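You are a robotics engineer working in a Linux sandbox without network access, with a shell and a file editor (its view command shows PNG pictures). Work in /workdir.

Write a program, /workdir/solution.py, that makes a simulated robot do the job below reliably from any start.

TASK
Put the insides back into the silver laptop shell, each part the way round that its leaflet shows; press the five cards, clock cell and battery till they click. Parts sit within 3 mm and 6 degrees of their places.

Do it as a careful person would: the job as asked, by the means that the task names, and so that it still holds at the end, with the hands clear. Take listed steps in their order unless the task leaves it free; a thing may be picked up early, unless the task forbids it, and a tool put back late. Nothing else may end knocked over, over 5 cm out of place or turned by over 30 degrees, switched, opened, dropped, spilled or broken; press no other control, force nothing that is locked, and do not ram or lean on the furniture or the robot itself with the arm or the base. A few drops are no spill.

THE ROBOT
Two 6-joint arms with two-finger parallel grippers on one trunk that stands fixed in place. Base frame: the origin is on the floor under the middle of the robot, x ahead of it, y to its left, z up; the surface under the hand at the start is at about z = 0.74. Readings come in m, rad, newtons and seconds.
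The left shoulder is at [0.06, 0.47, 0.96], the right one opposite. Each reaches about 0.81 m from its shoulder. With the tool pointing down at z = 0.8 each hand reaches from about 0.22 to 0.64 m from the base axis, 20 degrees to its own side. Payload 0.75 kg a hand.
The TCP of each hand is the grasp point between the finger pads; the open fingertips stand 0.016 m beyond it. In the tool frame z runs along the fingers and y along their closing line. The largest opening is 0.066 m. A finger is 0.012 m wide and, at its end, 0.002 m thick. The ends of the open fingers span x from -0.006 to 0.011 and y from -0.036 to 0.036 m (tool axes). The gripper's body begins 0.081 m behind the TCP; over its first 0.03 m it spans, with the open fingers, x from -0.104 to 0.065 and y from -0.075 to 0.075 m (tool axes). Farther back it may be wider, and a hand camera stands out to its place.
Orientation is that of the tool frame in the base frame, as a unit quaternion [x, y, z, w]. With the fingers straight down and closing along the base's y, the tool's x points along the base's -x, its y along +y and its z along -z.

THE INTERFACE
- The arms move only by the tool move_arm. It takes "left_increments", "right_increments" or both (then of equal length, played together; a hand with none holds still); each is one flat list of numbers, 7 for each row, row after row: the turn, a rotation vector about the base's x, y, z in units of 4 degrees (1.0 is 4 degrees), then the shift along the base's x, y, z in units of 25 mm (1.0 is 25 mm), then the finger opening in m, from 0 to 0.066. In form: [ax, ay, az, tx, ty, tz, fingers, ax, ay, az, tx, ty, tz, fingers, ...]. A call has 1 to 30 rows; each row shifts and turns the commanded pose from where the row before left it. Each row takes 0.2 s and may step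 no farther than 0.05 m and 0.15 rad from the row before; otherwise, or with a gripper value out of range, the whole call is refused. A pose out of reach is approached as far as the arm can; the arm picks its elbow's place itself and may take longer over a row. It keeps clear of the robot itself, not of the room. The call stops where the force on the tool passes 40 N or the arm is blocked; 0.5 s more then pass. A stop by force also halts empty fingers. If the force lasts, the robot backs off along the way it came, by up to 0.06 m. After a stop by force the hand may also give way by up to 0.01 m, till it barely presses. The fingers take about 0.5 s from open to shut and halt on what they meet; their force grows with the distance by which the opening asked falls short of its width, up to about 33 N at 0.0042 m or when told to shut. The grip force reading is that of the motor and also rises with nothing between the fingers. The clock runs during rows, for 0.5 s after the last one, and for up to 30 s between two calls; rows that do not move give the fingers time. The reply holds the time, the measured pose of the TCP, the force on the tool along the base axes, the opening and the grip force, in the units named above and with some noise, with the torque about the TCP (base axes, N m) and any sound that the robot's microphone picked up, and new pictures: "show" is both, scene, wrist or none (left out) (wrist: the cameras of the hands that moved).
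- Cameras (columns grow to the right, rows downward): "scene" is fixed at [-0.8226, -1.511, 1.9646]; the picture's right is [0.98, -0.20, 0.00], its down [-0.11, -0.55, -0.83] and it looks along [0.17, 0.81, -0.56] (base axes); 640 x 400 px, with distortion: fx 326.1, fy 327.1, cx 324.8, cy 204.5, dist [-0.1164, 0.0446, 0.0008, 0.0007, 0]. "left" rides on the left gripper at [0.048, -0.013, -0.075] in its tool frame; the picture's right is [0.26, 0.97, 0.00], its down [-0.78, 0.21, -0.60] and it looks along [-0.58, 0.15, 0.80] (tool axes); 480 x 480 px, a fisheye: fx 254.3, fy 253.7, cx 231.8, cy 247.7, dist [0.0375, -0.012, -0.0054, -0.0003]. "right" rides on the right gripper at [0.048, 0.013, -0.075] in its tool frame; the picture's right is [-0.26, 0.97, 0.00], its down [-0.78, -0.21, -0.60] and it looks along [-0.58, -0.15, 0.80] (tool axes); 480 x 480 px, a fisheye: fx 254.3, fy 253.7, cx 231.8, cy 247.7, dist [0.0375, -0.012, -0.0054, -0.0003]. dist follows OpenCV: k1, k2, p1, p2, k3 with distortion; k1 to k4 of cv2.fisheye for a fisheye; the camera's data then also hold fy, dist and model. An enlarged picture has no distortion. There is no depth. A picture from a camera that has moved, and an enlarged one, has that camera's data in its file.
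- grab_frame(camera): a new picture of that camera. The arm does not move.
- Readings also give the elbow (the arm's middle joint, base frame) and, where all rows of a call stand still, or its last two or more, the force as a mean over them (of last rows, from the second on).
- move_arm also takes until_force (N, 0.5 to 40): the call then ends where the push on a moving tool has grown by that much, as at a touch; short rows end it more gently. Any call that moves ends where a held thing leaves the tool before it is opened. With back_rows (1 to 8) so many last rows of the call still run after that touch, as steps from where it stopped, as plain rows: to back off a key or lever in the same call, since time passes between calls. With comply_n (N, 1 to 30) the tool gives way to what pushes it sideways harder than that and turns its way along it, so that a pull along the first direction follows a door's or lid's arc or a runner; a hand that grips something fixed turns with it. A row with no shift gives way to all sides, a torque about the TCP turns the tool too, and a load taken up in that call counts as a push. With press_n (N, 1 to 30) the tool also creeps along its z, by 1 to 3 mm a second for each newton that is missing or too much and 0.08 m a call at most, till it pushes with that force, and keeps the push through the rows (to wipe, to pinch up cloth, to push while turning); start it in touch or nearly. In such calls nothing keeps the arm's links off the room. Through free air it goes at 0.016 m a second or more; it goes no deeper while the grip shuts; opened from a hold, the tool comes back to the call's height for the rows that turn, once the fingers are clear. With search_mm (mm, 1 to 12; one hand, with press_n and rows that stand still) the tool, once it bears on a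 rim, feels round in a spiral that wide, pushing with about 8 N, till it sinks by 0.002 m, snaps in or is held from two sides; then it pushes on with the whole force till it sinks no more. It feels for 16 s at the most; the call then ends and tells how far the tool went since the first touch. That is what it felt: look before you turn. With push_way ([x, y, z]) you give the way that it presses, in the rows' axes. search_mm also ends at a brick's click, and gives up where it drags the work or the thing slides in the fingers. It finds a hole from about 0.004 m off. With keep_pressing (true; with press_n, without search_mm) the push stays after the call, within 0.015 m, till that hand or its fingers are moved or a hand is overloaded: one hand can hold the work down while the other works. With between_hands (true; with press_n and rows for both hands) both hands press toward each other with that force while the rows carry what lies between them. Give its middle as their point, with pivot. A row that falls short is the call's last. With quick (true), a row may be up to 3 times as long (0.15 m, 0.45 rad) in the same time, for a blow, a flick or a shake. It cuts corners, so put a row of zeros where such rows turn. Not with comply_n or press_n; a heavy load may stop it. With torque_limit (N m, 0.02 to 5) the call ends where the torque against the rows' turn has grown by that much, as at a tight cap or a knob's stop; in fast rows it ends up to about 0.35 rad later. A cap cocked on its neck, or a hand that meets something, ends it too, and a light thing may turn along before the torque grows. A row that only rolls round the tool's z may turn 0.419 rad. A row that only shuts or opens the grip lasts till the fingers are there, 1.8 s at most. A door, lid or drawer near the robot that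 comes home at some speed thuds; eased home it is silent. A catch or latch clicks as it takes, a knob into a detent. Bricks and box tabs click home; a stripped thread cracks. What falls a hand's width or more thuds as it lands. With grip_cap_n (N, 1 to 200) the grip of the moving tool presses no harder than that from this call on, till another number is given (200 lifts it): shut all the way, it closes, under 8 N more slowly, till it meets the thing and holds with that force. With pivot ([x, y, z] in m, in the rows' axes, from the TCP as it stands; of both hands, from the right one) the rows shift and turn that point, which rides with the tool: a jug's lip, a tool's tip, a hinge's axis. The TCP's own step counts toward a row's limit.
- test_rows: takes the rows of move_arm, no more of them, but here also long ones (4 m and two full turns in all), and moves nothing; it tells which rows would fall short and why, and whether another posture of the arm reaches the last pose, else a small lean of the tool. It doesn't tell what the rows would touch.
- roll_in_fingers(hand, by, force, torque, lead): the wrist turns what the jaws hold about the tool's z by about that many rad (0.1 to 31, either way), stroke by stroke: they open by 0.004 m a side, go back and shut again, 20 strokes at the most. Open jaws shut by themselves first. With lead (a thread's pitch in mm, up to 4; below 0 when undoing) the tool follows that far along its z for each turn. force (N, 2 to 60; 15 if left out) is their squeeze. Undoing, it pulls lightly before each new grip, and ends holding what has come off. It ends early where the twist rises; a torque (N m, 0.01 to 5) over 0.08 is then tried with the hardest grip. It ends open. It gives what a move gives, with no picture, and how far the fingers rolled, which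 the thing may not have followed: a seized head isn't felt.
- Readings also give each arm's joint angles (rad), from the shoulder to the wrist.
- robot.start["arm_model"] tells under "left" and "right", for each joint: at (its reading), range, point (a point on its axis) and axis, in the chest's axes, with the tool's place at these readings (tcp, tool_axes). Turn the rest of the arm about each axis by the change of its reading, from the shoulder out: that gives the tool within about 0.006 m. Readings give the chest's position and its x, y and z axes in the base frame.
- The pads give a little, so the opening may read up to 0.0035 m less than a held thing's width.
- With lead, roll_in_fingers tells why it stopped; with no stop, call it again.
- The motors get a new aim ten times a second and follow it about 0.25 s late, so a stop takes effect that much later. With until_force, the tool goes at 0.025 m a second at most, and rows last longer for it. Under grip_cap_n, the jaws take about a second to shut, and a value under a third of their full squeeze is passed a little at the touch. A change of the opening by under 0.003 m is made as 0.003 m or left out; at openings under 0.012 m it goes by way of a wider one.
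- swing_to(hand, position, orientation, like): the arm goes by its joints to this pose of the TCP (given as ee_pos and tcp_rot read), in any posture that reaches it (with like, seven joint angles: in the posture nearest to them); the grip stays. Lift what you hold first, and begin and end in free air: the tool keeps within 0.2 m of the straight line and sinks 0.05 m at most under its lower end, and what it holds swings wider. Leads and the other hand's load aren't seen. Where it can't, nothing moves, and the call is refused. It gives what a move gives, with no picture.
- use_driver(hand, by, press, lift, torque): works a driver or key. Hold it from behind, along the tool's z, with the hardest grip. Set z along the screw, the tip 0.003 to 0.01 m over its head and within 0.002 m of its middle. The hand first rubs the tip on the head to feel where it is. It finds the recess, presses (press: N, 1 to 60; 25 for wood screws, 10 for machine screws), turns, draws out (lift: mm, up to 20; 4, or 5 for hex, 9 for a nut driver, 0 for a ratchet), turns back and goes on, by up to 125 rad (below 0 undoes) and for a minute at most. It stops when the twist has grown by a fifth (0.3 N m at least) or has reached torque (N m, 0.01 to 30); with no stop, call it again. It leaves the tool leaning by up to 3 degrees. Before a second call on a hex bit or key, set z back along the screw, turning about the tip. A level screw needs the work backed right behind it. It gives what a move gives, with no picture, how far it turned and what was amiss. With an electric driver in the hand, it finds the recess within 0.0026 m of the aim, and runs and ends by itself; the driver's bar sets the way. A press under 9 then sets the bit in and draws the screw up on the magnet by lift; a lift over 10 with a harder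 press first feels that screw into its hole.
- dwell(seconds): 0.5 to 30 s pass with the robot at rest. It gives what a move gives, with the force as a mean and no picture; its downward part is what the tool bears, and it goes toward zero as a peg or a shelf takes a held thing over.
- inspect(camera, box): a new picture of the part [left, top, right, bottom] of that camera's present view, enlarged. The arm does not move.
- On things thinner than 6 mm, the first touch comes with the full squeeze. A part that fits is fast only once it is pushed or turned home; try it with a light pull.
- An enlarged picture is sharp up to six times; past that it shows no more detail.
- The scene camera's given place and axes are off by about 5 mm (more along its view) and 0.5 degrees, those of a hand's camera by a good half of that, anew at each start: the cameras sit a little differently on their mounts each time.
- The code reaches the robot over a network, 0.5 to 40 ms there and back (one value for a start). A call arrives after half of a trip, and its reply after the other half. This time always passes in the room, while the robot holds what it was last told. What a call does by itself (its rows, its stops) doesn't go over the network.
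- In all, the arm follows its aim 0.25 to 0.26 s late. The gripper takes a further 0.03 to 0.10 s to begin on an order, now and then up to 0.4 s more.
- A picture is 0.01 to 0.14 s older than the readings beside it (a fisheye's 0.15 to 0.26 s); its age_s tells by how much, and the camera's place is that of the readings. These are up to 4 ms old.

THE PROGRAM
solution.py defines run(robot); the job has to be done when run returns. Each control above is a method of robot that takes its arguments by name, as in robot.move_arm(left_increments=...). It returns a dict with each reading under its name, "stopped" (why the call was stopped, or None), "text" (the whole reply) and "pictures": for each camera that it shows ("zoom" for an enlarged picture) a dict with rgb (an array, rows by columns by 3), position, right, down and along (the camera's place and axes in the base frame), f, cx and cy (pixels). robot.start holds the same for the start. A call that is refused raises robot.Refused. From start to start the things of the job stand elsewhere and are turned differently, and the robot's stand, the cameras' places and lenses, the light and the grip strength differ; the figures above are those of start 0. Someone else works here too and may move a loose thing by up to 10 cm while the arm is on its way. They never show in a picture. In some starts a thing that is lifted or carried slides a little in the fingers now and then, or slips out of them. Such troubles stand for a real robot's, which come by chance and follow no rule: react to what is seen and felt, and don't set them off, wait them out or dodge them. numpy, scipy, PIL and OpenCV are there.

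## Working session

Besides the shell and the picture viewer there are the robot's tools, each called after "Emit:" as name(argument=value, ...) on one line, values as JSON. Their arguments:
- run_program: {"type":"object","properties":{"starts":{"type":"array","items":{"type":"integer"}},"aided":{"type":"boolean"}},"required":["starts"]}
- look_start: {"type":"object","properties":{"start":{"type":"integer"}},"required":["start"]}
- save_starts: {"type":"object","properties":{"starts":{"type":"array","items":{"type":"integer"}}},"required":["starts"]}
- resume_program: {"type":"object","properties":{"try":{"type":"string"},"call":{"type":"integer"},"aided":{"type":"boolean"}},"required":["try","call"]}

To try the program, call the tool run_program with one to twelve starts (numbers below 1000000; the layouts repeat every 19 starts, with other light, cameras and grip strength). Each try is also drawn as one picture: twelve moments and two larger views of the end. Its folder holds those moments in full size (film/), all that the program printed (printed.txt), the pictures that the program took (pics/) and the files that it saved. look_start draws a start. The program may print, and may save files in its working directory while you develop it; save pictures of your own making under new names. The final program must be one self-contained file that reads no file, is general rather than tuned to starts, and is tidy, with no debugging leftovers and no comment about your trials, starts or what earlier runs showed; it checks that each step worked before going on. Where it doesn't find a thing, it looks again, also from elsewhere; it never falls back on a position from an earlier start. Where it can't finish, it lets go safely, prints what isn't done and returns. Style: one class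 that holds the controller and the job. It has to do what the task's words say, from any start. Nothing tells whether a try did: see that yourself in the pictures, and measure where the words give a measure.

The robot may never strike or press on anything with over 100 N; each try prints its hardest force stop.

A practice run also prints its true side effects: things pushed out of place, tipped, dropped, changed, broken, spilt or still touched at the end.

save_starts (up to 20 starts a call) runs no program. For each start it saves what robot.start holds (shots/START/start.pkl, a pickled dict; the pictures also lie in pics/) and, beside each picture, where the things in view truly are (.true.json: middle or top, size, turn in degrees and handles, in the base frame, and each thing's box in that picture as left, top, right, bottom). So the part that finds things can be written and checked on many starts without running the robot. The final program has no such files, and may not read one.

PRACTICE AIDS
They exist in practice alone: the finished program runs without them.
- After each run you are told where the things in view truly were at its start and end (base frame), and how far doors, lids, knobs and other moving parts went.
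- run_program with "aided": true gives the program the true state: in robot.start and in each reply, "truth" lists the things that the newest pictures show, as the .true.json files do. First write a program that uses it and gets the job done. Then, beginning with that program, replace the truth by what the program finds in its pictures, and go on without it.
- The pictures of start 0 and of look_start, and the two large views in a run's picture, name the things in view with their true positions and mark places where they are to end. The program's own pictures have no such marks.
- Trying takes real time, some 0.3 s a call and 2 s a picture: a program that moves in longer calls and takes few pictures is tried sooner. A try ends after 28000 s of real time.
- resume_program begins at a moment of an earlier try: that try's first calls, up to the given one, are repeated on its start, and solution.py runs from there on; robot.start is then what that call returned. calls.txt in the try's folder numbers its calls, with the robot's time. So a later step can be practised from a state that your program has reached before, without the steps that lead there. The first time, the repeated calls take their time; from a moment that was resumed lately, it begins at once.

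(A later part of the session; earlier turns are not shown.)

```bash
cd /workdir && cat src/o_find.py
```

```text
    # Keeping track of the things on the table.

    def things(self, *without):
        """Everything that is known to lie on the table."""
        without = [*without, *(hold.part for hold in self.held.values() if hold)]
        return [thing for thing in (self.shell, *self.parts, *self.clutter)
                if thing.pose is not None and all(thing is not other for other in without)]

    def loose(self, without):
        return [part for part in self.parts if part is not without and not part.placed and part.pose is not None]

    def assembly(self, base, without=None):
        """A thing and all the parts that it holds."""
        return [base] + join(self.assembly(part, without) for part in self.parts
                             if part.base is base and part.placed and part is not without)

    def update(self, thing, place):
        """Notes a new pose of a thing, and of the parts that it holds."""
        change = place @ inverse(thing.pose)
        for member in self.assembly(thing):
            member.pose = squared(change @ member.pose)

    def reshape(self, part, kind):
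        part.kind, part.solids = kind, SHAPES[kind]

    def middle(self, part, place=None):
        """The point of a part to look at."""
        return apply(part.pose if place is None else place, UP * part.solids[0].high)

    def span(self, part):
        """The size of a view that shows a part and what is round it."""
        return .03 + 2 * norm(corners(part.solids)[:, :2]).max()

    def surface(self, points, *without):
        """The height of whatever lies under a point or under several."""
        heights = self.table + np.arange(0, .03, .001)
        free = clearance(np.atleast_2d(points) * (1, 1, 0) + heights[:, None, None] * UP, self.things(*without)) > 0
        return heights[np.argmax(free)]

    def masked(self, views, part, *others):
        """The views without what stands higher than a part, and without brackets that could pass for its edges."""
        top, obstacles = self.middle(part)[2] + MM, []
        for thing in self.things(part, *others, *self.clutter):
            solids = thing.solids[1:] if thing.kind in ('shell', 'board') else thing.solids
            alike = part.solids[0].colour if thing is self.shell else None
            solids = [solid for solid in solids if thing.pose[2, 3] + solid.high > top or solid.colour == alike]
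            obstacles += bodies(solids, thing.pose)
        return [hide(view, obstacles) for view in views]

    def register(self, base, view, without=None):
        """Measures the shell or the board, with all that it holds, afresh in a view.
        Gives its pose as it appears there."""
        members, before = self.assembly(base, without), base.pose
        focus = before @ pose(apply(inverse(before), view.point) * (1, 1, 0))
        solids = [solid for member in members for solid in moved(member.solids, inverse(focus) @ member.pose)
                  if solid.outline.min(0).max() < view.size and solid.outline.max(0).min() > -view.size]
        for error in (2 * MM, 8 * MM):
            doubt = [error, error, .0015, .006, .006, 6 * error]
            found = fit(solids, focus, self.masked([view], *members), doubt, 2 * error)
            if found.count > 25 and found.quality > (.4 if found.count > 150 and error < 3 * MM else .5):
                break
        else:
            raise RuntimeError(f'the {base.kind} is not where it was')
        change = inverse(focus) @ found.pose
        self.update(self.shell, focus @ flat(*change[:2, 3], 0, yaw_of(change)) @ inverse(focus) @ self.shell.pose)
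        return found.pose @ inverse(focus) @ before

    def follow_shell(self, point):
        """Measures the shell near a point; where it has moved far, finds it anew."""
        try:
            self.register(self.shell, self.look(point, .24))
        except RuntimeError:
            before = self.shell.pose
            view = self.look(before[:3, 3], .46)
            for _, x, y, yaw in search('shell', survey(view, view.point, .36, .003), 3):
                turned = wrap(2 * (yaw - yaw_of(before))) / 2
                self.update(self.shell, flat(x, y, 0, turned) @ pose(UP * self.table, before[:3, :3]))
                with suppress(RuntimeError):
                    self.register(self.shell, view)
                    return
            self.update(self.shell, before)

    # Finding the parts.

    def overview(self, x, y, size=.38):
        view = self.look(np.array([x, y, self.table + .008]), size, [HANDS[int(y < 0)]], tilt=0)
        view.plan = survey(view, view.point, size / 2, .001)
        discount(view.plan, view.camera[:3, 3], self.assembly(self.shell) + self.bare)
        return view

    def sweep(self):
        """Looks over the whole table and finds the parts that are not in their places, the large ones first."""
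        views = [self.overview(x, y * side) for side in SIDES for x, y in SWEEP]
        self.chart(views)
        loose = [(part, part.pose) for part in self.parts if not part.placed and not part.lying]
        for part, _ in loose:
            part.pose = None
        for part, before in sorted(loose, key=lambda pair: -self.span(pair[0])):
            if not self.spot(part, views):
                part.pose = before
        return views

    def chart(self, views):
        """Finds the mat, the pink pads and the leaflet."""
        step, cells, origin = .004, 400, np.array([.1, -.8])
        xs, ys = np.meshgrid(*(origin[:, None] + np.arange(cells) * step))
        ground = np.dstack([xs, ys, np.full_like(xs, self.table)])
        shares, total = np.zeros((2, cells, cells)), np.full((cells, cells), 1e-9)
        for view in views:
            plan = survey(view, np.array([.9, 0, self.table]), .8, step)
            weight = plan.seen * unit(ground - view.camera[:3, 3])[..., 2] ** 16
            shares += weight * [likeness(plan, 'mat'), likeness(plan, 'pink')]
            total += weight
        mat, pink = shares / total > .35

        def patches(mask, size):
            mask = cv2.morphologyEx(np.uint8(mask), cv2.MORPH_OPEN, np.ones((size, size)))
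            outlines = cv2.findContours(mask, cv2.RETR_EXTERNAL, cv2.CHAIN_APPROX_SIMPLE)[0]
            return [np.float32(origin + line[:, 0] * step) for line in outlines if cv2.contourArea(line) > 200]

        def obstacle(kind, outline, slabs):
            outline = cv2.convexHull(outline)[:, 0] / MM
            solids = join(prism(outline + (back, 0), 0, high, 'white') for back, high in slabs)
            return SimpleNamespace(kind=kind, solids=solids, pose=flat(0, 0, self.table))

        self.mat = cv2.convexHull(np.vstack(patches(mat, 7)))
        self.bare = [
            SimpleNamespace(solids=box(500, side * 200, 800, 400, 0, 0, 'slate'), pose=flat(0, edge, self.table))
            for side, edge in zip(SIDES, (self.mat[..., 1].min(), self.mat[..., 1].max()))]
        inside = cv2.fillConvexPoly(np.zeros((cells, cells), np.uint8), np.int32((self.mat - origin) / step), 1) > 0
        pink = cv2.morphologyEx(np.uint8(pink & inside), cv2.MORPH_CLOSE, np.ones((5, 5))) > 0
        emptied = all(part.placed for part in self.parts if part.kind in THIN)
        slab = [(0, (PEDESTAL if emptied else PAD) / MM)]
        self.clutter = [obstacle('pad', cv2.boxPoints(cv2.minAreaRect(outline)), slab) for outline in patches(pink, 3)]
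        leaning = [(.3 * high - 12, high) for high in range(40, 360, 40)]
        self.clutter += [obstacle('leaflet', outline, leaning)
                         for outline in patches(inside & ~mat & ~pink & (total > 1e-6), 17) if outline[:, 0].min() > .6]

    def recognise(self, kind, guess, views, error, method=fit):
        """The best fit of a kind of part near a guess, whichever way round it lies."""
        uneven = clearance(apply(guess, corners(SHAPES[kind])) - UP * .03, [self.shell, *self.clutter]) < .003
        tilted = kind == 'pipe' or uneven and FALLEN.get(kind, kind) in self.dropped
        doubt, fits = doubts(kind, error, .004, .1 if tilted else .03, .1), []
        for name in [name for name in FALLEN if FALLEN[name] == FALLEN.get(kind)] or [kind]:
            length, width, _ = np.ptp(corners(SHAPES[name]), axis=0)
            square = abs(length - width) < .0045 and 'cell' not in name
            symmetric = name in EQUAL_TURNS or name in FALLEN or 'upright' in name
            yaws = range(0, 180 if symmetric else 360, 90 if square else 180)
            for (x, y), yaw in product([(0, 0), *SLIDES.get(name, [])], yaws):
                if not (x or y) or max(found.quality for found in fits) < .88:
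                    start = guess @ flat(x * MM, y * MM, 0, yaw * DEG)
                    fits.append((fit if x or y else method)(SHAPES[name], start, views, doubt, error))
                    fits[-1].kind = name
        return max(fits, key=lambda found: found.quality + .02 * (found is fits[0]))

    def candidates(self, part, views):
        """The likeliest places of a part in wide views, the best first, each with its score and its view.
        Places where a like part is known to be, and those far off the mat, are passed over."""
        if 'cell' in part.kind:
            places = [(place, view) for view in views for place in circles(view, pose(view.point), view.size / 2)]
            alike = ['blower']
        else:
            places = [(place, view) for view in views for place in search(part.kind, view.plan)]
            alike = PINCHES if self.may_have_fallen(part) else THIN if part.kind in THIN else [part.kind]
        taken = [(other.pose[:2, 3], .006 if other.placed and other.kind in THIN else .02)
                 for other in self.things(part) if other.kind in alike]
        beyond, chosen = .06 if part.pose is None else .14, []
        for (score, x, y, yaw), view in sorted(places, key=lambda pair: -pair[0][0]):
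            known = any(norm(spot - (x, y)) < radius for spot, radius in taken)
            if score >= .27 and not known and cv2.pointPolygonTest(self.mat, (x, y), True) >= -beyond:
                taken.append((np.array([x, y]), .02))
                chosen.append((score, flat(x, y, view.point[2], yaw), view))
        return chosen[:6]

    def resting_heights(self, part, place):
        """The heights at which a part may lie at a place: on a pedestal, on what is under it, or across things."""
        point = place[:3, 3]
        under, top = self.surface(point, part), self.surface(apply(place, .7 * footprint(part.solids)), part)
        padded = part.kind in THIN and under > self.surface(point, part, *self.clutter)
        across = part.kind in self.dropped and top > under + .003
        return [z for z, possible in ((self.table + PEDESTAL, padded), (under, True), (top, across)) if possible]

    def spots(self, part, views, count=1):
        """The likeliest few fits of a part in wide views. The cell is too small there for a fit."""
        error, fits = .003 if part.kind in FALLEN else .005, []
        for score, place, view in self.candidates(part, views):
            if sum(found.score > score for found in fits) >= count:
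                break
            point, levels = place[:3, 3], []
            showing = [other for other in views if other is view or np.abs(project(other, point) - 240).max() < 220]
            steepest = sorted(showing, key=lambda other: unit(point - other.camera[:3, 3])[2])[:3]
            for z in self.resting_heights(part, place):
                x, y, _ = sighted_at(view, point, z + part.solids[0].high)
                guess = pose((x, y, z), place[:3, :3])
                found = SimpleNamespace(pose=guess, quality=1)
                if 'cell' not in part.kind:
                    found = self.recognise(part.kind, guess, steepest, error)
                found.score = score * min(1, found.quality / .75)
                if found.quality <= .45:
                    found.pose, found.score = guess, score * .3
                levels.append(found)
            fits.append(max(levels, key=lambda found: (found.score, found.quality)))
        return sorted(fits, key=lambda found: (found.score, found.quality), reverse=True)[:count]

    def spot(self, part, views):
        """Seeks a part in wide views; tells whether it is found beyond much doubt."""
        for best in self.spots(part, views):
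            if best.score > (.75 if 'cell' in part.kind else .27 if best.quality > .8 else .36):
                part.pose = best.pose
                return True
        return False

    def ground(self, part, place):
        """The height of the lowest ground under a part at a place."""
        return min(self.surface(point, part) for point in apply(place, footprint(part.solids, .04)))

    def credible(self, part, found, view):
        """Whether a fit is above the ground, is not that of a fitted part, and, on a plain back, shows its colour."""
        known = self.assembly(self.shell, part)
        return (found.pose[2, 3] > self.ground(part, found.pose) - 3 * MM
                and all(norm((found.pose - thing.pose)[:3, 3]) > 3 * MM for thing in known[1:])
                and (found.kind not in FALLEN or colouring(view, SHAPES[found.kind][0], found.pose, known) > .22))

    def reconsider(self, part, found, views):
        """Checks the fit of a part that has fallen, and tries whether it rather leans on something."""
        point, points, fits = found.pose[:3, 3], corners(part.solids), [found]
        if FALLEN.get(part.kind) == 'jack':
            fits += silhouettes(views[0], np.r_[point[:2], self.surface(point, part)])
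        if found.quality > .25 and not any(each.quality > .8 and self.credible(part, each, views[0]) for each in fits):
            ground = self.ground(part, found.pose)
            tilts = [25, 45, 65] if FALLEN.get(part.kind, part.kind) in THIN else [20]
            for side, tilt in (0, 0), *product(range(4), np.radians(tilts)):
                middle = sighted_at(views[0], point, ground + np.ptp(points[:, side % 2]) / 2 * np.sin(tilt))
                leaning = quarter(side) @ pose(rotation=turn([0, tilt, 0])) @ quarter(-side)
                fits.append(self.recognise(part.kind, flat(*middle, yaw_of(found.pose)) @ leaning, views, .005))
        for each in fits:
            each.quality = each.quality - .1 * (each.pose[2, 2] < .97) if self.credible(part, each, views[0]) else 0
        return max(fits, key=lambda each: each.quality + .02 * (each is found))

    def cell_poses(self, part, view, top):
        """The ways in which a fallen cell may rest, its top seen at a point: level, or leaning on uneven ground."""
        ground, fittings = self.ground(part, pose(top)), self.assembly(self.shell, part)
        uneven = self.surface(top + footprint(part.solids), part) > ground + 2 * MM
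        for heading, tilt in np.radians([(0, 0), *product(range(0, 360, 45), (18, 30, 42) if uneven else ())]):
            rotation = turn(tilt * np.array([np.cos(heading), np.sin(heading), 0]))
            rise = rotation[:, 2] * SHAPES['cell'][0].high
            for z in ground + .01 * np.sin(tilt) + np.arange(0, .016, .002):
                place = pose(sighted_at(view, top, z + rise[2]) - rise, rotation)
                if clearance(apply(place, footprint(part.solids)), fittings) > -1.5 * MM:
                    yield place
                    break

    def identify_cell(self, part, view):
        """The fit of the cell in a close view, if it is there. Its empty holder looks a little like it."""
        fallen, middle, fits = self.may_have_fallen(part), self.middle(part), []
        (_, x, y, _), = circles(view, pose(middle), .03, 1)
        places = self.cell_poses(part, view, np.array([x, y, middle[2]])) if fallen else [flat(x, y, part.pose[2, 3])]
        for place in places:
            top = place @ flat(0, 0, SHAPES['cell'][0].high)
            (score, *spot, _), = circles(view, top, .016, 1, (2, 4, 6, 8))
            place = shifted(place, (*(spot - top[:2, 3]), 0))
            fits.append(SimpleNamespace(kind='cell', pose=place, quality=score - .04 * (place[2, 2] < .99)))
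        found = max(fits, key=lambda each: each.quality, default=None)
        holder = not part.placed and norm((part.base.pose @ part.home)[:2, 3] - (x, y)) < .006
        if not found or found.quality < (.53 if holder or norm(middle[:2] - (x, y)) > .01 else .4):
            return None
        if fallen and marking(view, SHAPES['cell'][0], found.pose) < .04:
            found.kind = 'fallen cell'
            return found if part.kind == found.kind else None
        finer = self.recognise('cell', found.pose, [view], .005, refit)
        return finer if finer.quality > .8 else found

    def identify(self, part, views):
        """The fit of a part in a close view, if it is there. One that is sought as fallen may prove to lie face up."""
        found = self.recognise(part.kind, part.pose, views, .012 if part.kind in PLATES else .005, refit)
        if part.lying:
            standing = flat(*found.pose[:2, 3], self.surface(found.pose[:3, 3], part), yaw_of(found.pose))
            if abs(standing[2, 3] - found.pose[2, 3]) > 2 * MM:
                found = self.recognise(part.kind, standing, views, .005, refit)
            return found if found.quality > .65 else None
        if not self.may_have_fallen(part):
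            return found if found.quality > .55 else None
        found = self.reconsider(part, found, views)
        if part.kind not in FALLEN:
            return found if face_up(views[0], found) else None
        proper = self.recognise(FALLEN[part.kind], found.pose, views, .003)
        if face_up(views[0], proper) and proper.quality > found.quality - .2 and self.credible(part, proper, views[0]):
            found = proper
        return found if found.quality > .6 else None

    def examine(self, part, wish=None):
        """Takes a close look at a part where it is thought to be; gives the view if it is there."""
        size = self.span(part) + (.12 if part.lying else 0)
        view = self.look(self.middle(part), size, wish=wish)
        views = self.masked([view], part)
        if part.lying and self.recognise(part.lying.kind, part.lying.pose, views, .012, refit).quality > .7:
            self.flatten(part, part.lying.pose)
        found = self.identify_cell(part, view) if 'cell' in part.kind else self.identify(part, views)
        if not found:
            return None
        self.reshape(part, found.kind)
        self.update(part, found.pose)
        return views[0]

    def may_have_fallen(self, part):
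        return part.kind in FALLEN or part.kind in self.dropped and part.kind in FALLEN.values()

    def glimpses(self, part):
        """Ever wider sets of views to seek a part in, beginning with none at all."""
        if part.pose is not None:
            x, y = part.pose[:2, 3]
            yield []
            for size in (.22, .38) if part.kind in self.dropped and self.span(part) < .12 else (.38,):
                yield [self.overview(x, y, size)]
        yield self.sweep()

    def sight(self, part, views):
        """Seeks a part in wide views and makes sure from close by. One that has fallen may show but faintly."""
        if not views or not self.may_have_fallen(part):
            return (not views or self.spot(part, views)) and self.examine(part)
        for view in views:
            discount(view.plan, view.camera[:3, 3], self.loose(part))
        before = part.pose
        for found in self.spots(part, views, 3):
            part.pose = found.pose
            with suppress(RuntimeError):
                if found.score > (.45 if 'cell' in part.kind else .15) and self.examine(part):
                    return True
        part.pose = before
        return False

    def salvage(self, part, views):
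        """Seeks a part as lying on its back or side, takes one step toward righting it, and says if it was found."""
        kind = part.kind
        try:
            self.reshape(part, 'fallen ' + kind)
            if not self.sight(part, views):
                return False
            if part.kind in FALLEN:
                self.fetch(part)
            return True
        finally:
            self.reshape(part, kind)

    def locate(self, part, turns=6):
        """Finds a part: where it was last seen, else round about there, else anywhere on the table.
        Rights it if it has fallen over."""
        if part.lying and part.misses < 3 and (self.examine(part) or self.examine(part, (60, 10))):
            return
        if part.lying:
            self.flatten(part, part.lying.pose)
        for views in self.glimpses(part):
            part.placed = part.placed and not views
            if self.sight(part, views):
                return
            if turns and self.may_have_fallen(part) and self.salvage(part, views):
                self.locate(part, turns - 1)
                return
        part.pose = None
        self.dropped.add(part.kind)
        raise RuntimeError('it was not found')

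    def hinges_swapped(self, left, right):
        """Looks at both hinges, from more sides while in doubt; tells whether each has been taken for the other."""
        evidence = 0
        for wish in (0, 5), (70, 15), (-70, 15):
            for hinge, sign in (left, 1), (right, -1):
                view = self.examine(hinge, wish)
                if view:
                    evidence += sign * handedness(view, hinge.pose)
                else:
                    self.locate(hinge)
            if abs(evidence) > 4:
                break
        return evidence > 0

    def pair_off(self, part):
        """Of two loose hinges, gives each the place that is its own; of two loose speakers, the nearer place."""
        twins = [other for other in self.loose(None) if other.kind == part.kind]
        if len(twins) < 2 or part.kind not in ('hinge', 'speaker'):
            return
        one, other = twins
        if part.kind == 'hinge':
            swapped = self.hinges_swapped(one, other)
        else:
            swapped = (one.pose - other.pose)[:2, 3] @ (self.shell.pose @ (one.home - other.home))[:2, 3] < 0
        if swapped:
            one.pose, other.pose = other.pose, one.pose
```

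```bash
cd /workdir && cat src/z_job.py && grep -n "def silhouettes" -A45 src/c_vision.py && cat dev/full1.py dev/job.py dev/mk.sh
```

```text
    # The job.

    def done(self, part):
        return part.placed and (part.clicked or part.kind not in CLICKING)

    def due(self, part):
        """Whether the parts that go under one are in."""
        return all(other.placed for other in self.parts if other.kind in UNDER.get(part.kind, []))

    def let_go(self):
        """Puts down whatever is held, where it was taken from, and lifts the hands."""
        for hand in HANDS:
            with suppress(*self.troubles):
                if self.held[hand]:
                    self.put_down(hand, self.held[hand].part.pose)
            with suppress(*self.troubles):
                if self.held[hand]:
                    self.release(hand)
                elif self.tip(hand)[2, 3] < self.table + .04:
                    self.withdraw(hand)

    def recover(self, part):
        """After a setback: frees the hands and looks how things stand."""
        self.let_go()
        with suppress(*self.troubles):
            home = (part.base.pose @ part.home)[:3, 3]
            self.follow_shell((self.shell.pose[:3, 3] + 2 * home) / 3)
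            if part.pose is not None and not part.lying and norm(part.pose[:2, 3] - home[:2]) < .008:
                self.inspect(part)

    def advance(self, part):
        """Takes a part one step nearer to its place."""
        part.trouble = 'it would not go into its place'
        self.clear_place(part)
        self.pair_off(part)
        self.locate(part)
        if part.kind in PLATES:
            self.coax(part)
        else:
            self.fetch(part)

    def work_on(self, part):
        """Goes on with one part until it is done or has had too many setbacks.
        One that does not click when pressed twice is taken out and put in again."""
        attempts, patience = (32, 8) if part.kind in PLATES or part.lying else (14, 6)
        setbacks = presses = 0
        for _ in range(attempts):
            try:
                if part.placed and presses < 2:
                    presses += 1
                    self.press(part)
                else:
                    presses = 0
                    self.advance(part)
            except self.troubles as trouble:
                part.trouble, setbacks = str(trouble), setbacks + 1
                self.recover(part)
            if self.done(part) or setbacks >= patience or part.pose is None:
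                return

    def review(self):
        """Looks again at the parts that are neither latched nor held down by others."""
        for part in self.parts:
            if part.placed and part.kind not in (*CLICKING, *join(UNDER.values())):
                part.trouble = 'it has not stayed in its place'
                with suppress(*self.troubles):
                    self.inspect(part)

    def assemble(self, parts):
        """Goes through some parts in their order, and up to twice more for any that are left undone."""
        for _ in range(3):
            self.sweep()
            for part in parts:
                if not self.done(part) and self.due(part):
                    if part.kind == 'caddy':
                        self.sweep()  # The plates are pushed across the table, which has to be known afresh.
                    self.work_on(part)
            self.review()
            if all(map(self.done, parts)):
                return

    def run(self):
        """Does the job. The tall hinges are easily knocked out, so they wait till all else is in."""
        try:
            self.calibrate()
            self.assemble([part for part in self.parts if part.kind != 'hinge'])
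            self.assemble(self.parts)
        except self.troubles as trouble:
            print(f'The work broke off: {trouble}.')
        self.let_go()
        for hand in HANDS:
            with suppress(*self.troubles):
                self.travel(hand, PARKED[hand], opening=WIDEST)
        for part in self.parts:
            if not self.done(part):
                print(f'Not done: the {part.kind} ({part.trouble}).')


def run(robot):
    LaptopAssembler(robot).run()
243:def silhouettes(view, point):
244-    """Fits of the jack, lying level at about a point on each of its plain faces, to the yellow patch in a view."""
245-    yellow = np.uint8(view.image[..., 0] - view.image[..., 2] > .9)
246-    patches = cv2.findContours(yellow, cv2.RETR_EXTERNAL, cv2.CHAIN_APPROX_SIMPLE)[0]
247-    rays = np.array([turn(UP * angle)[:2, 0] for angle in np.arange(48) * np.pi / 24]).T
248-    pixel, fits = norm(view.camera[:3, 3] - point) / view.focal, []
249-
250-    def misses(spot, points, reach):
251-        outline = project(view, apply(flat(*spot[:2], point[2], spot[2]), points))
252-        return ((outline @ rays).max(0) - reach) * pixel / MM
253-
254-    for patch, kind, yaw in product(patches, FALLEN, np.arange(4) * np.pi / 4):
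255-        if FALLEN[kind] == 'jack' and cv2.contourArea(patch) > (.01 / pixel) ** 2:
256-            best = least_squares(misses, [*point[:2], yaw], args=(corners(SHAPES[kind]), (patch[:, 0] @ rays).max(0)))
257-            place = flat(*best.x[:2], point[2], best.x[2])
258-            fits.append(SimpleNamespace(kind=kind, pose=place, quality=1 - best.fun.std() - abs(best.fun.mean()) / 3))
259-    return fits
260-
261-
262-def merit(found):
263-    return found.quality * found.count
264-
265-
266-def refit(solids, guess, views, doubt, error=4 * MM):
267-    """A fit that, as long as it comes out poor, is begun anew from beside the guess."""
268-    best = fit(solids, guess, views, doubt, error)
269-    score = 1.45 * merit(best)
270-    for x, y in ((1, 0), (-1, 0), (0, 1), (0, -1)):
271-        if best.quality < .75:
272-            again = fit(solids, guess @ flat(.7 * error * x, .7 * error * y, 0), views, doubt, error / 2)
273-            if merit(again) > score:
274-                best, score = again, merit(again)
275-    return best
276-
277-
278-def doubts(kind, shift, height, tilt, yaw):
279-    """The spread of a guess. The round cell shows no turn, and a plate on edge little of its height and tilt."""
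280-    if 'upright' in kind:
281-        shift, height, tilt = shift + .002, height / 5, tilt / 5
282-    return [shift, shift, height, tilt, tilt, .001 if 'cell' in kind else yaw]
283-
284-
285-def marking(view, solid, place):
286-    """How sharply the tones on top of a solid change."""
287-    share = .55 if solid.colour == 'metal' else .8
288-    xs, ys = (np.arange(-half, half, .25 * MM) for half in share * solid.outline.max(0))
def run(robot):
    a=begin(robot)
    try: a.run()
    except KeyboardInterrupt: pass
    report(a)
def report(a):
    save(a,'end');print('t=%.0f'%a.reading['clock'],'NOT DONE:',[(p.kind,p.trouble) for p in a.parts if not a.done(p)])
def job(a,parts):
    for p in parts:
        if p.kind=='caddy' and FRESH[0]: a.sweep()
        if not a.done(p): a.work_on(p)
    report(a)
FRESH=[1]
cd /workdir; cat src/[a-z]_*.py "$@" > solution.py; python3 -m py_compile solution.py && wc -l solution.py
```

```bash
cd /workdir && cat src/b_models.py | sed -n 1,140p
```

```text
# ---------------------------------------------------------------------------------------------------------------------
# What the things look like. A shape is a list of solids: upright convex prisms, given in mm in the thing's own frame.

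COLOURS = {
    'soot': (27, 27, 26), 'black': (58, 58, 57), 'grey': (127, 125, 123), 'silver': (159, 155, 148),
    'steel': (162, 167, 169), 'metal': (182, 181, 174), 'chrome': (211, 208, 203), 'white': (228, 227, 223),
    'cream': (224, 220, 196), 'brass': (160, 156, 132), 'tan': (125, 110, 95), 'gold': (175, 150, 85),
    'yellow': (232, 193, 62), 'copper': (165, 101, 60), 'red': (152, 78, 75), 'rose': (161, 71, 92),
    'pink': (209, 154, 161), 'green': (68, 115, 76), 'blue': (70, 101, 142), 'mat': (82, 115, 142),
    'slate': (112, 114, 116)}


def join(lists):
    return [item for items in lists for item in items]


def prism(points, low, high, colour):
    outline = np.array(points, float) * MM
    bounds = outline.min(0), outline.max(0)
    return [SimpleNamespace(outline=outline, bounds=bounds, low=low * MM, high=high * MM, colour=colour)]


def box(x, y, length, width, low, high, colour, radius=0):
    angles = (np.arange(4)[:, None] + ([.1, .5, .9] if radius else [.5])).ravel() * np.pi / 2
    rays = np.c_[np.cos(angles), np.sin(angles)]
    return prism((x, y) + np.sign(rays) * (length / 2 - radius, width / 2 - radius) + rays * radius, low, high, colour)


def disc(x, y, diameter, low, high, colour):
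    angles = np.arange(24) * np.pi / 12
    return prism(np.c_[x + np.cos(angles) * diameter / 2, y + np.sin(angles) * diameter / 2], low, high, colour)


def bar(start, end, width, low, high, colour):
    along = unit(np.subtract(end, start, dtype=float)) * width / 2
    across = np.array([-along[1], along[0]])
    return prism([start - across, end - across, end + across, start + across], low, high, colour)


def pocket(x, y, length, width, arm, thick, low, high, colour):
    """Four corner brackets round an opening."""
    return join(
        box(x + i * (length + thick - arm) / 2, y + j * (width + thick) / 2, arm + thick, thick, low, high, colour)
        + box(x + i * (length + thick) / 2, y + j * (width - arm) / 2, thick, arm, low, high, colour)
        for i in SIDES for j in SIDES)


def card_slot(x, y, length, width):
    return (box(x, y, length - 5, width - 5, 1.8, 5.1, 'black')
            + pocket(x, y, length + .8, width + .8, 3.9, 2.3, 1.8, 7.9, 'cream')
            + box(x - length / 2 - 2.6, y, 4.4, width - 9, 1.8, 5.6, 'white'))


def level(solid, z):
    """A solid's outline at a height."""
    points = np.full((len(solid.outline), 3), float(z))
    points[:, :2] = solid.outline
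    return points


def corners(solids):
    return np.vstack([level(solid, z) for solid in solids for z in (solid.low, solid.high)])


def moved(solids, place):
    return join(prism(apply(place, level(solid, 0))[:, :2] / MM,
                      (place[2, 3] + solid.low) / MM, (place[2, 3] + solid.high) / MM, solid.colour)
                for solid in solids)


def footprint(solids, spacing=.008):
    """Points all over the underside of a shape's hull."""
    hull = cv2.convexHull(np.float32(corners(solids)[:, :2]))
    rim = [np.linspace(start, end, int(norm(end - start) / spacing * 2) + 1, endpoint=False)
           for start, end in pairwise([*hull[:, 0], hull[0, 0]])]
    line = np.arange(-.12, .12, spacing)
    inner = [point for point in product(line, line) if cv2.pointPolygonTest(hull, point, False) > 0]
    return np.pad(np.vstack([*rim, inner]), ((0, 0), (0, 1)))


def clearance(points, things, most=.012):
    """The least distance, up to `most`, from each set of points to the things and to the space under them."""
    every = points.reshape(-1, 3)
    least = np.full(len(every), most)

    def within(some, low, high, top):
        x, y, z = some.T
        return np.flatnonzero((x > low[0] - most) & (x < high[0] + most)
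                              & (y > low[1] - most) & (y < high[1] + most) & (z < top + most))

    for thing in things:
        hull = apply(thing.pose, corners(thing.solids))
        near = within(every, hull.min(0), hull.max(0), hull[:, 2].max())
        if not len(near):
            continue
        local = apply(inverse(thing.pose), every[near])
        for solid in thing.solids:
            close = within(local, *solid.bounds, solid.high)
            if len(close):
                normals = unit(np.roll(solid.outline, -1, 0) - solid.outline) @ [[0, -1], [1, 0]]
                aside = (local[close, :2] @ normals.T - (solid.outline * normals).sum(1)).max(1)
                least[near[close]] = np.minimum(least[near[close]], np.maximum(aside, local[close, 2] - solid.high))
    return least.reshape(points.shape[:-1]).min(-1)


SHAPES = {
    'shell': (
        # Floor and walls.
        box(0, 0, 370, 245, 1, 4, 'silver')
        + box(0, 121.3, 370, 2.4, 4, 15.5, 'steel') + box(-183.8, 0, 2.4, 245, 4, 15.5, 'steel')
        + box(-28, -121.3, 314, 2.4, 4, 15.5, 'steel') + box(165, -121.3, 40, 2.4, 4, 15.5, 'steel')
        + box(183.8, 94.7, 2.4, 55.6, 4, 15.5, 'steel')
        # Posts and pins for the board and the blower.
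        + join(disc(x, y, 8, 4, 7.8, 'black') + disc(x, y, 4.8, 7.8, 7.8, 'gold') for x, y in (
            (-88, 58.8), (-30, 31.8), (43, 58.8), (27, 21.8),
            (-40.1, -35.2), (27, -66.2), (-40.1, -88.2), (-88, -110.2)))
        + join(disc(x, y, 8, 4, 7.8, 'black') + disc(x, y, 3.4, 7.8, 13, 'gold')
               for x, y in ((-88, -8.2), (43, -110.2)))
        + join(disc(-105, y, 3.5, 4, 14.7, 'gold') for y in (54.8, 8.8))
        # Seats of the hinges and speakers, the battery, the caddy, the reader, the port board and the jack.
        + join(box(i * 162.5, 96.1, 36.8, 38.6, 4, 9.8, 'black')
               + pocket(i * 122, 96, 25.2, 39.2, 6, 2.1, 4, 9.4, 'black')
               + join(disc(i * 151, 96.1 + j * 12, 3.3, 9.8, 15.5, 'gold') for j in SIDES) for i in SIDES)
        + pocket(0, 94.8, 205.4, 45.3, 10, 2.1, 4, 12.3, 'black') + box(50, 70.1, 25.3, 3.7, 4, 11.8, 'black')
        + pocket(-143, -66.2, 71.2, 101.2, 10, 2.3, 4, 9.5, 'black') + box(-143, -12.5, 40, 5.8, 4, 10.8, 'black')
        + pocket(92, -92.1, 61.2, 43.2, 6, 2.2, 4, 8.3, 'black')
        + pocket(164, -92.1, 27.2, 43.2, 6, 2.2, 4, 8.3, 'black')
        + pocket(136.6, -108.2, 13.3, 17.3, 3.2, 2, 4, 8.7, 'black')
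        # Rails and stop of the drive.
        + join(box(118.1, 1.9 + j * 64.8, 123.4, 2.3, 4, 11.2, 'black')
               + box(63, 1.9 + j * 64.8, 14, 2.3, 11.2, 17.5, 'black')
               + box(63, 1.9 + j * 62.5, 14, 7, 17.5, 19, 'metal') for j in SIDES)
        + box(54.2, 1.9, 4.4, 43.7, 4, 13.6, 'black')),
    'board': (
        # Plate, heat sink and holes.
        box(0, -.1, 145, 183, 0, 1.8, 'blue') + box(0, 0, 26, 26, 1.8, 16, 'soot')
        + join(disc(x, y, 9.1, 1.8, 1.8, 'copper') + disc(x, y, 4.6, 1.8, 1.8, 'blue')
               for x, y in ((-65.5, 17.2), (65.5, -85)))
        # The chip's socket and the pipe's posts.
        + box(-35.5, 57.4, 42.2, 42.2, 1.8, 5.1, 'rose') + pocket(-35.5, 57.4, 36.2, 36.2, 5.2, 2.2, 5.1, 7.2, 'rose')
```

```bash
cd /workdir && sed -n 270,494p src/b_models.py
```

```text
    'storage': [(0, 0, 0, 22, -.3, .6), (0, 0, 90, 42, -.3, 0)],
    'modem': [(0, 0, 0, 26, -.3, .6), (0, 0, 90, 22, -.3, 0)],
    'radio': [(0, 0, 0, 30, -.3, .6), (0, 0, 90, 27, -.3, 0)],
    'cell': [(0, 0, direction, 20, .3, 0) for direction in range(0, 180, 30)],
    'port': [(5, 0, 90, 34, 2.5, 0), (5, -10, 0, 15, 4.6, .8), (5, 10, 0, 15, 4.6, .8)],
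    'reader': [(0, -4, 0, 53.8, 2.5, .2), (-8, -4, 90, 32.8, 2.5, 0)],
    'speaker': [(0, 0, 0, 24, 4, 0), (0, 0, 90, 38, 6, .1), (0, 0, 0, 24, 6, .2)],
    'battery': [(x, 0, 90, 44, z, abs(x) / 20 + (z < 7)) for x in (-20, -10, 0, 10, 20) for z in (2, 9.5)],
    'hinge': [(12, 0, 0, 6, 25, 0), (12, 0, 90, 12, 25, .2)],
    'upright caddy': [(0, 0, 0, 9.4, 48, 0)],
    'upright drive': [(0, 0, 0, 13, 104, 0)],
}
TOWING = {'battery': [(x, 0, 90, 44, 9.5, .5) for x in (-90, -70, -45, 45, 70, 90)]}

# The squeeze in N (200 is the full one), the height of what guides a part into its place,
# and how far above its place it may be let go.
HANDLING = {
    kind: SimpleNamespace(squeeze=squeeze, rim=rim * MM, drop=drop * MM) for kinds, squeeze, rim, drop in (
        (CARDS, 12, 2.8, 1.6),
        (['chip'], 12, 1.8, 1.2),
        (['cell'], 10, 3, 1.3),
        (['blower'], 20, 10.7, 0),
        (['board'], 200, 5.2, 0),
        (['pipe'], 20, 6, 0),
        (['jack', 'port', 'reader'], 15, 4.7, 0),
        (['speaker'], 25, 5.7, 0),
        (['hinge'], 15, 5.7, 0),
        (['battery'], 200, 8.3, 4.5),
        (['upright caddy'], 200, 5.5, 1.8),
        (['upright drive'], 200, 7.2, 1.8)) for kind in kinds}


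def overturned(kind):
    """The shape of a part that lies on its back, where it shows no marks."""
    solids = SHAPES[kind]
    return moved(solids[:1], flat(0, 0, max(solid.high for solid in solids) - solids[0].high))


def end_pinches(solid, height):
    """Pinches across each of the four ends of a solid."""
    size = np.ptp(solid.outline, axis=0) / MM
    return [(*np.roll((end * max(0, size[axis] / 2 - 9), 0), axis), 90 - 90 * axis, size[1 - axis], height, 0)
            for axis in (0, 1) for end in SIDES]


# A small part that slips out of the fingers may land on its back, and the jack also on a side.
FALLEN = {'fallen ' + kind: kind for kind in (*THIN, 'blower', 'port', 'reader', 'speaker', 'jack')}
SHAPES.update({name: overturned(kind) for name, kind in FALLEN.items()})
FALLEN.update({'sidelong jack': 'jack', 'endwise jack': 'jack'})
SHAPES.update({'fallen cell': disc(0, 0, 20, 0, 2.6, 'black') + disc(0, 0, 18.8, 2.6, 3.2, 'metal'),
               'sidelong jack': box(0, 0, 14.2, 15.8, 0, 11.8, 'yellow'),
               'endwise jack': box(0, 0, 14.2, 11.8, 0, 15.8, 'yellow')})
HANDLING.update({name: HANDLING[kind] for name, kind in FALLEN.items()})
PINCHES.update({name: end_pinches(SHAPES[name][0], -.3 if kind in THIN else 4) for name, kind in FALLEN.items()})


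def fingers(tip, gap, margin):
    """The corners of both fingers, grown by a margin."""
    grown = (FINGER[:, None] + margin * np.array([(1, 1, 1), (1, -1, 1), (-1, -1, 1), (-1, 1, 1)])).reshape(-1, 3)
    return [apply(tip, (grown + (0, gap / 2, 0)) * (1, side, 1)) for side in SIDES]


@cache
def finger_skin():
    """Points on the surface of one finger, close together at its end."""
    points = []
    for depth in (0, 2, 5, 9, 14, 20, 28, 38, 50, 62, 80):
        across = np.linspace(-5 - .37 * depth, 5 + .19 * depth + 4 * (depth > 40), 7)
        inner, outer = .2 + .1 * depth, 2 + .45 * depth
        points += [(x, y, -depth) for x in across for y in (inner, outer)]
        points += [(x, (inner + outer) / 2, -depth) for x in across[[0, -1]]]
    return MM * np.array(points)


def gripper(gap):
    """Points on the surface of the whole gripper."""
    return np.vstack([(finger_skin() + (0, gap / 2, 0)) * (1, side, 1) for side in SIDES] + [BODY])


def grip_set(kind, tips, widths, costs, rough=False):
    """Grips in a part's own frame: fingertip poses, widths, costs and the points of the just opened gripper."""
    points = [apply(tip, gripper(width + 3 * MM)) + UP * HANDLING[kind].drop for tip, width in zip(tips, widths)]
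    return SimpleNamespace(tips=np.array(tips), widths=np.array(widths), costs=np.array(costs),
                           points=np.array(points), rough=np.full(len(tips), rough))


@cache
def grips(kind, rough=False):
    """All ways to pinch a part.
    Rough ones may be askew to its sides, too flat for the camera or, to tow it, far off its middle."""
    pinches, skews, leans = PINCHES[kind], (0,), range(-36, 37, 6)
    if rough:
        pinches, skews, leans = pinches + TOWING.get(kind, []), (-30, -15, 0, 15, 30), range(-36, 55, 6)
    pad = MM * np.array([(x, 0, -depth) for x in np.linspace(-5, 5, 21) for depth in np.arange(0, 3, .5)])
    found = []
    for (x, y, direction, width, height, cost), skew, side, lean in product(pinches, skews, SIDES, leans):
        top = max(solid.high for solid in SHAPES[kind]
                  if cv2.pointPolygonTest(np.float32(solid.outline), (x * MM, y * MM), True) > -.004)
        axes = tool_axes((direction + skew + 90 * side) * DEG, lean * DEG)
        points = pad @ axes.T
        z = height * MM - points[:, 2].min()
        contact = points[points[:, 2] + z < top].mean(0)
        width = width / np.cos(skew * DEG) + 14 * abs(np.tan(skew * DEG))
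        hidden = kind == 'hinge' and axes[0, 0] > .5 and lean < -20
        cost += (lean / 50) ** 2 + abs(skew) / (3 if kind in TOWING else 10) + 6 * hidden
        found.append((pose((x * MM - contact[0], y * MM - contact[1], z), axes), width * MM, cost))
    rooms = clearance(grip_set(kind, *zip(*found)).points, [SimpleNamespace(solids=SHAPES[kind], pose=np.eye(4))])
    found = [(tip, width, cost) for (tip, width, cost), room in zip(found, rooms) if room > .3 * MM and width < .062]
    return grip_set(kind, *zip(*found), rough)


# ---------------------------------------------------------------------------------------------------------------------
# The caddy and the drive are plates, wider than the fingers open. Each is pushed till its foot, its +x end, meets the
# shell. It is tipped up there, taken by its faces, set on its foot at a slant some way short of its place, lowered,
# and nudged home.

PLATES = {'caddy': MM * np.array([70, 100, 9.4]), 'drive': MM * np.array([128.7, 127, 13.2])}
SHORT = {'caddy': .0065, 'drive': .026}
SLANT = 45 * DEG
AROUND_PLATE, UNDER_PLATE = .04, .05  # Finger openings.


def tipped(kind, angle):
    """A plate tipped up about the lower edge of its foot."""
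    foot = flat(PLATES[kind][0] / 2, 0, 0)
    return foot @ pose(rotation=turn([0, angle, 0])) @ inverse(foot)


def upright(kind):
    """The frame of a plate's upright shape in its own."""
    return pose(PLATES[kind] * (.5, 0, .5), turn([0, -np.pi / 2, 0]))


def quarter(side):
    """The turn toward one of four sides."""
    return flat(0, 0, 0, side * np.pi / 2)


def halves(kind, side):
    """Half a plate's length and width when it is pushed toward one of its sides, and the opening to push it with."""
    length, width = PLATES[kind][side % 2] / 2, PLATES[kind][1 - side % 2] / 2
    return length, width, np.minimum(2 * width - .018, WIDEST)


@cache
def pushers(kind, heights, shut):
    """Poses of fingertips that push along x on a plate's edge at x = 0, some mm above its underside, and their costs.
    Open fingers push side by side, shut ones with the back of one of them."""
    ridges = np.linspace(FINGER[[2, 3]], FINGER[[7, 5]], 200).reshape(-1, 3)
    tips, costs = [], []
    for height, heading, lean in product(heights, np.radians((90, -90) if shut else (0, 180)), range(-24, 49, 12)):
        axes = tool_axes(heading, lean * DEG)
        points = np.vstack([ridges, ridges * (1, -1, 1)]) @ axes.T
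        z = height * MM - points[:, 2].min()
        points = points[points[:, 2] + z < PLATES[kind][2]]
        tips.append(pose((-points[:, 0].max(), -points[:, 1].mean(), z), axes))
        costs.append(((lean - 12 * np.cos(heading)) / 30) ** 2 + (height - heights[0]) / 2)
    return np.array(tips), np.array(costs)


@cache
def levers(kind, step):
    """Paths on which the open fingers tip a plate up by the pad of one of them, its foot against a stop, in steps of
    some degrees, and their costs. The tool rolls along for part of the way."""
    length, _, thickness = PLATES[kind]
    paths, costs = [], []
    for side, lean, follow in product(SIDES, (0, 15, 30, -15), (50, 40, 30)):
        rear = -length / 2, 0, .003 + .005 * abs(np.sin(lean * DEG))
        path = []
        for angle in np.radians(np.arange(0, 91, step)):
            axes = turn([0, min(angle, follow * DEG) - 14 * DEG, 0]) @ tool_axes(side * np.pi / 2, lean * DEG)
            contact = apply(tipped(kind, angle), rear) - (thickness * np.sin(angle), 0, 0)
            path.append(pose(contact - side * axes[:, 1] * WIDEST / 2, axes))
        paths.append(path)
        costs.append(abs(lean) / 20 + (50 - follow) / 10)
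    return np.array(paths), np.array(costs)


@cache
def lowerings(kind):
    """Paths on which the open fingers let a slanting plate down on the lower one and draw that out from under it,
    and the slant in degrees from which the plate drops on each."""
    rear, under = (-PLATES[kind][0] / 2, 0, 0), turn([0, SLANT, 0]) @ (.013, 0, UNDER_PLATE / 2)
    paths, drops = [], []
    for side, lean, drop in product(SIDES, (0, 15, -15, 30), np.arange(2, 22, 1.5)):
        axes = turn([0, SLANT - np.pi / 2, 0]) @ tool_axes(side * np.pi / 2, lean * DEG)
        path = [pose(apply(tipped(kind, angle), rear) + under, axes) for angle in np.radians(np.linspace(26, drop, 5))]
        paths.append(path + [shifted(path[-1], (-out, 0, 0)) for out in (.008, .016, .024)])
        drops.append(drop)
    return np.array(paths), np.array(drops)


def twist(starts, ends):
    """The steady motion between spots (x + i y, yaw) in the plane: the way in the mover's own axes, and the turn."""
    angle = wrap((ends - starts)[..., 1].real)
    way = (ends - starts)[..., 0] * np.exp(-1j * (starts[..., 1] + angle / 2)) / np.sinc(angle / 2 / np.pi)
    return way, angle


def glide(start, way, angle, shares):
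    """The positions and headings, as complex numbers, at shares of a steady motion."""
    way, angle = way[..., None] * shares, angle[..., None] * shares
    positions = start[0] + way * np.exp(1j * (start[1] + angle / 2)) * np.sinc(angle / 2 / np.pi)
    return positions, np.exp(1j * (start[1] + angle))


def level_poses(positions, headings, z):
    """The poses of positions and headings that are given as complex numbers."""
    matrices = np.tile(flat(0, 0, z), (len(positions), 1, 1))
    for column, values in ((0, headings), (1, 1j * headings), (3, positions)):
        matrices[:, 0, column], matrices[:, 1, column] = values.real, values.imag
    return matrices


def thrust(kind, way, angle):
    """How to push a plate through steady motions: toward which side, where across it, and how near it is to slip."""
    side = np.rint(np.angle(way) / np.pi * 2).astype(int) % 4
    way = way / 1j ** side + 1e-9
    length, width, gap = halves(kind, side)
    across = -((length ** 2 + width ** 2 / 3) * angle + length * way.imag) / way.real
    play = width - gap / 2 - .007
    slip = np.maximum(np.abs(way.imag) / (.005 + .1 * way.real), np.abs(across) / (width - .012))
    return side, np.clip(across, -play, play), slip
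```

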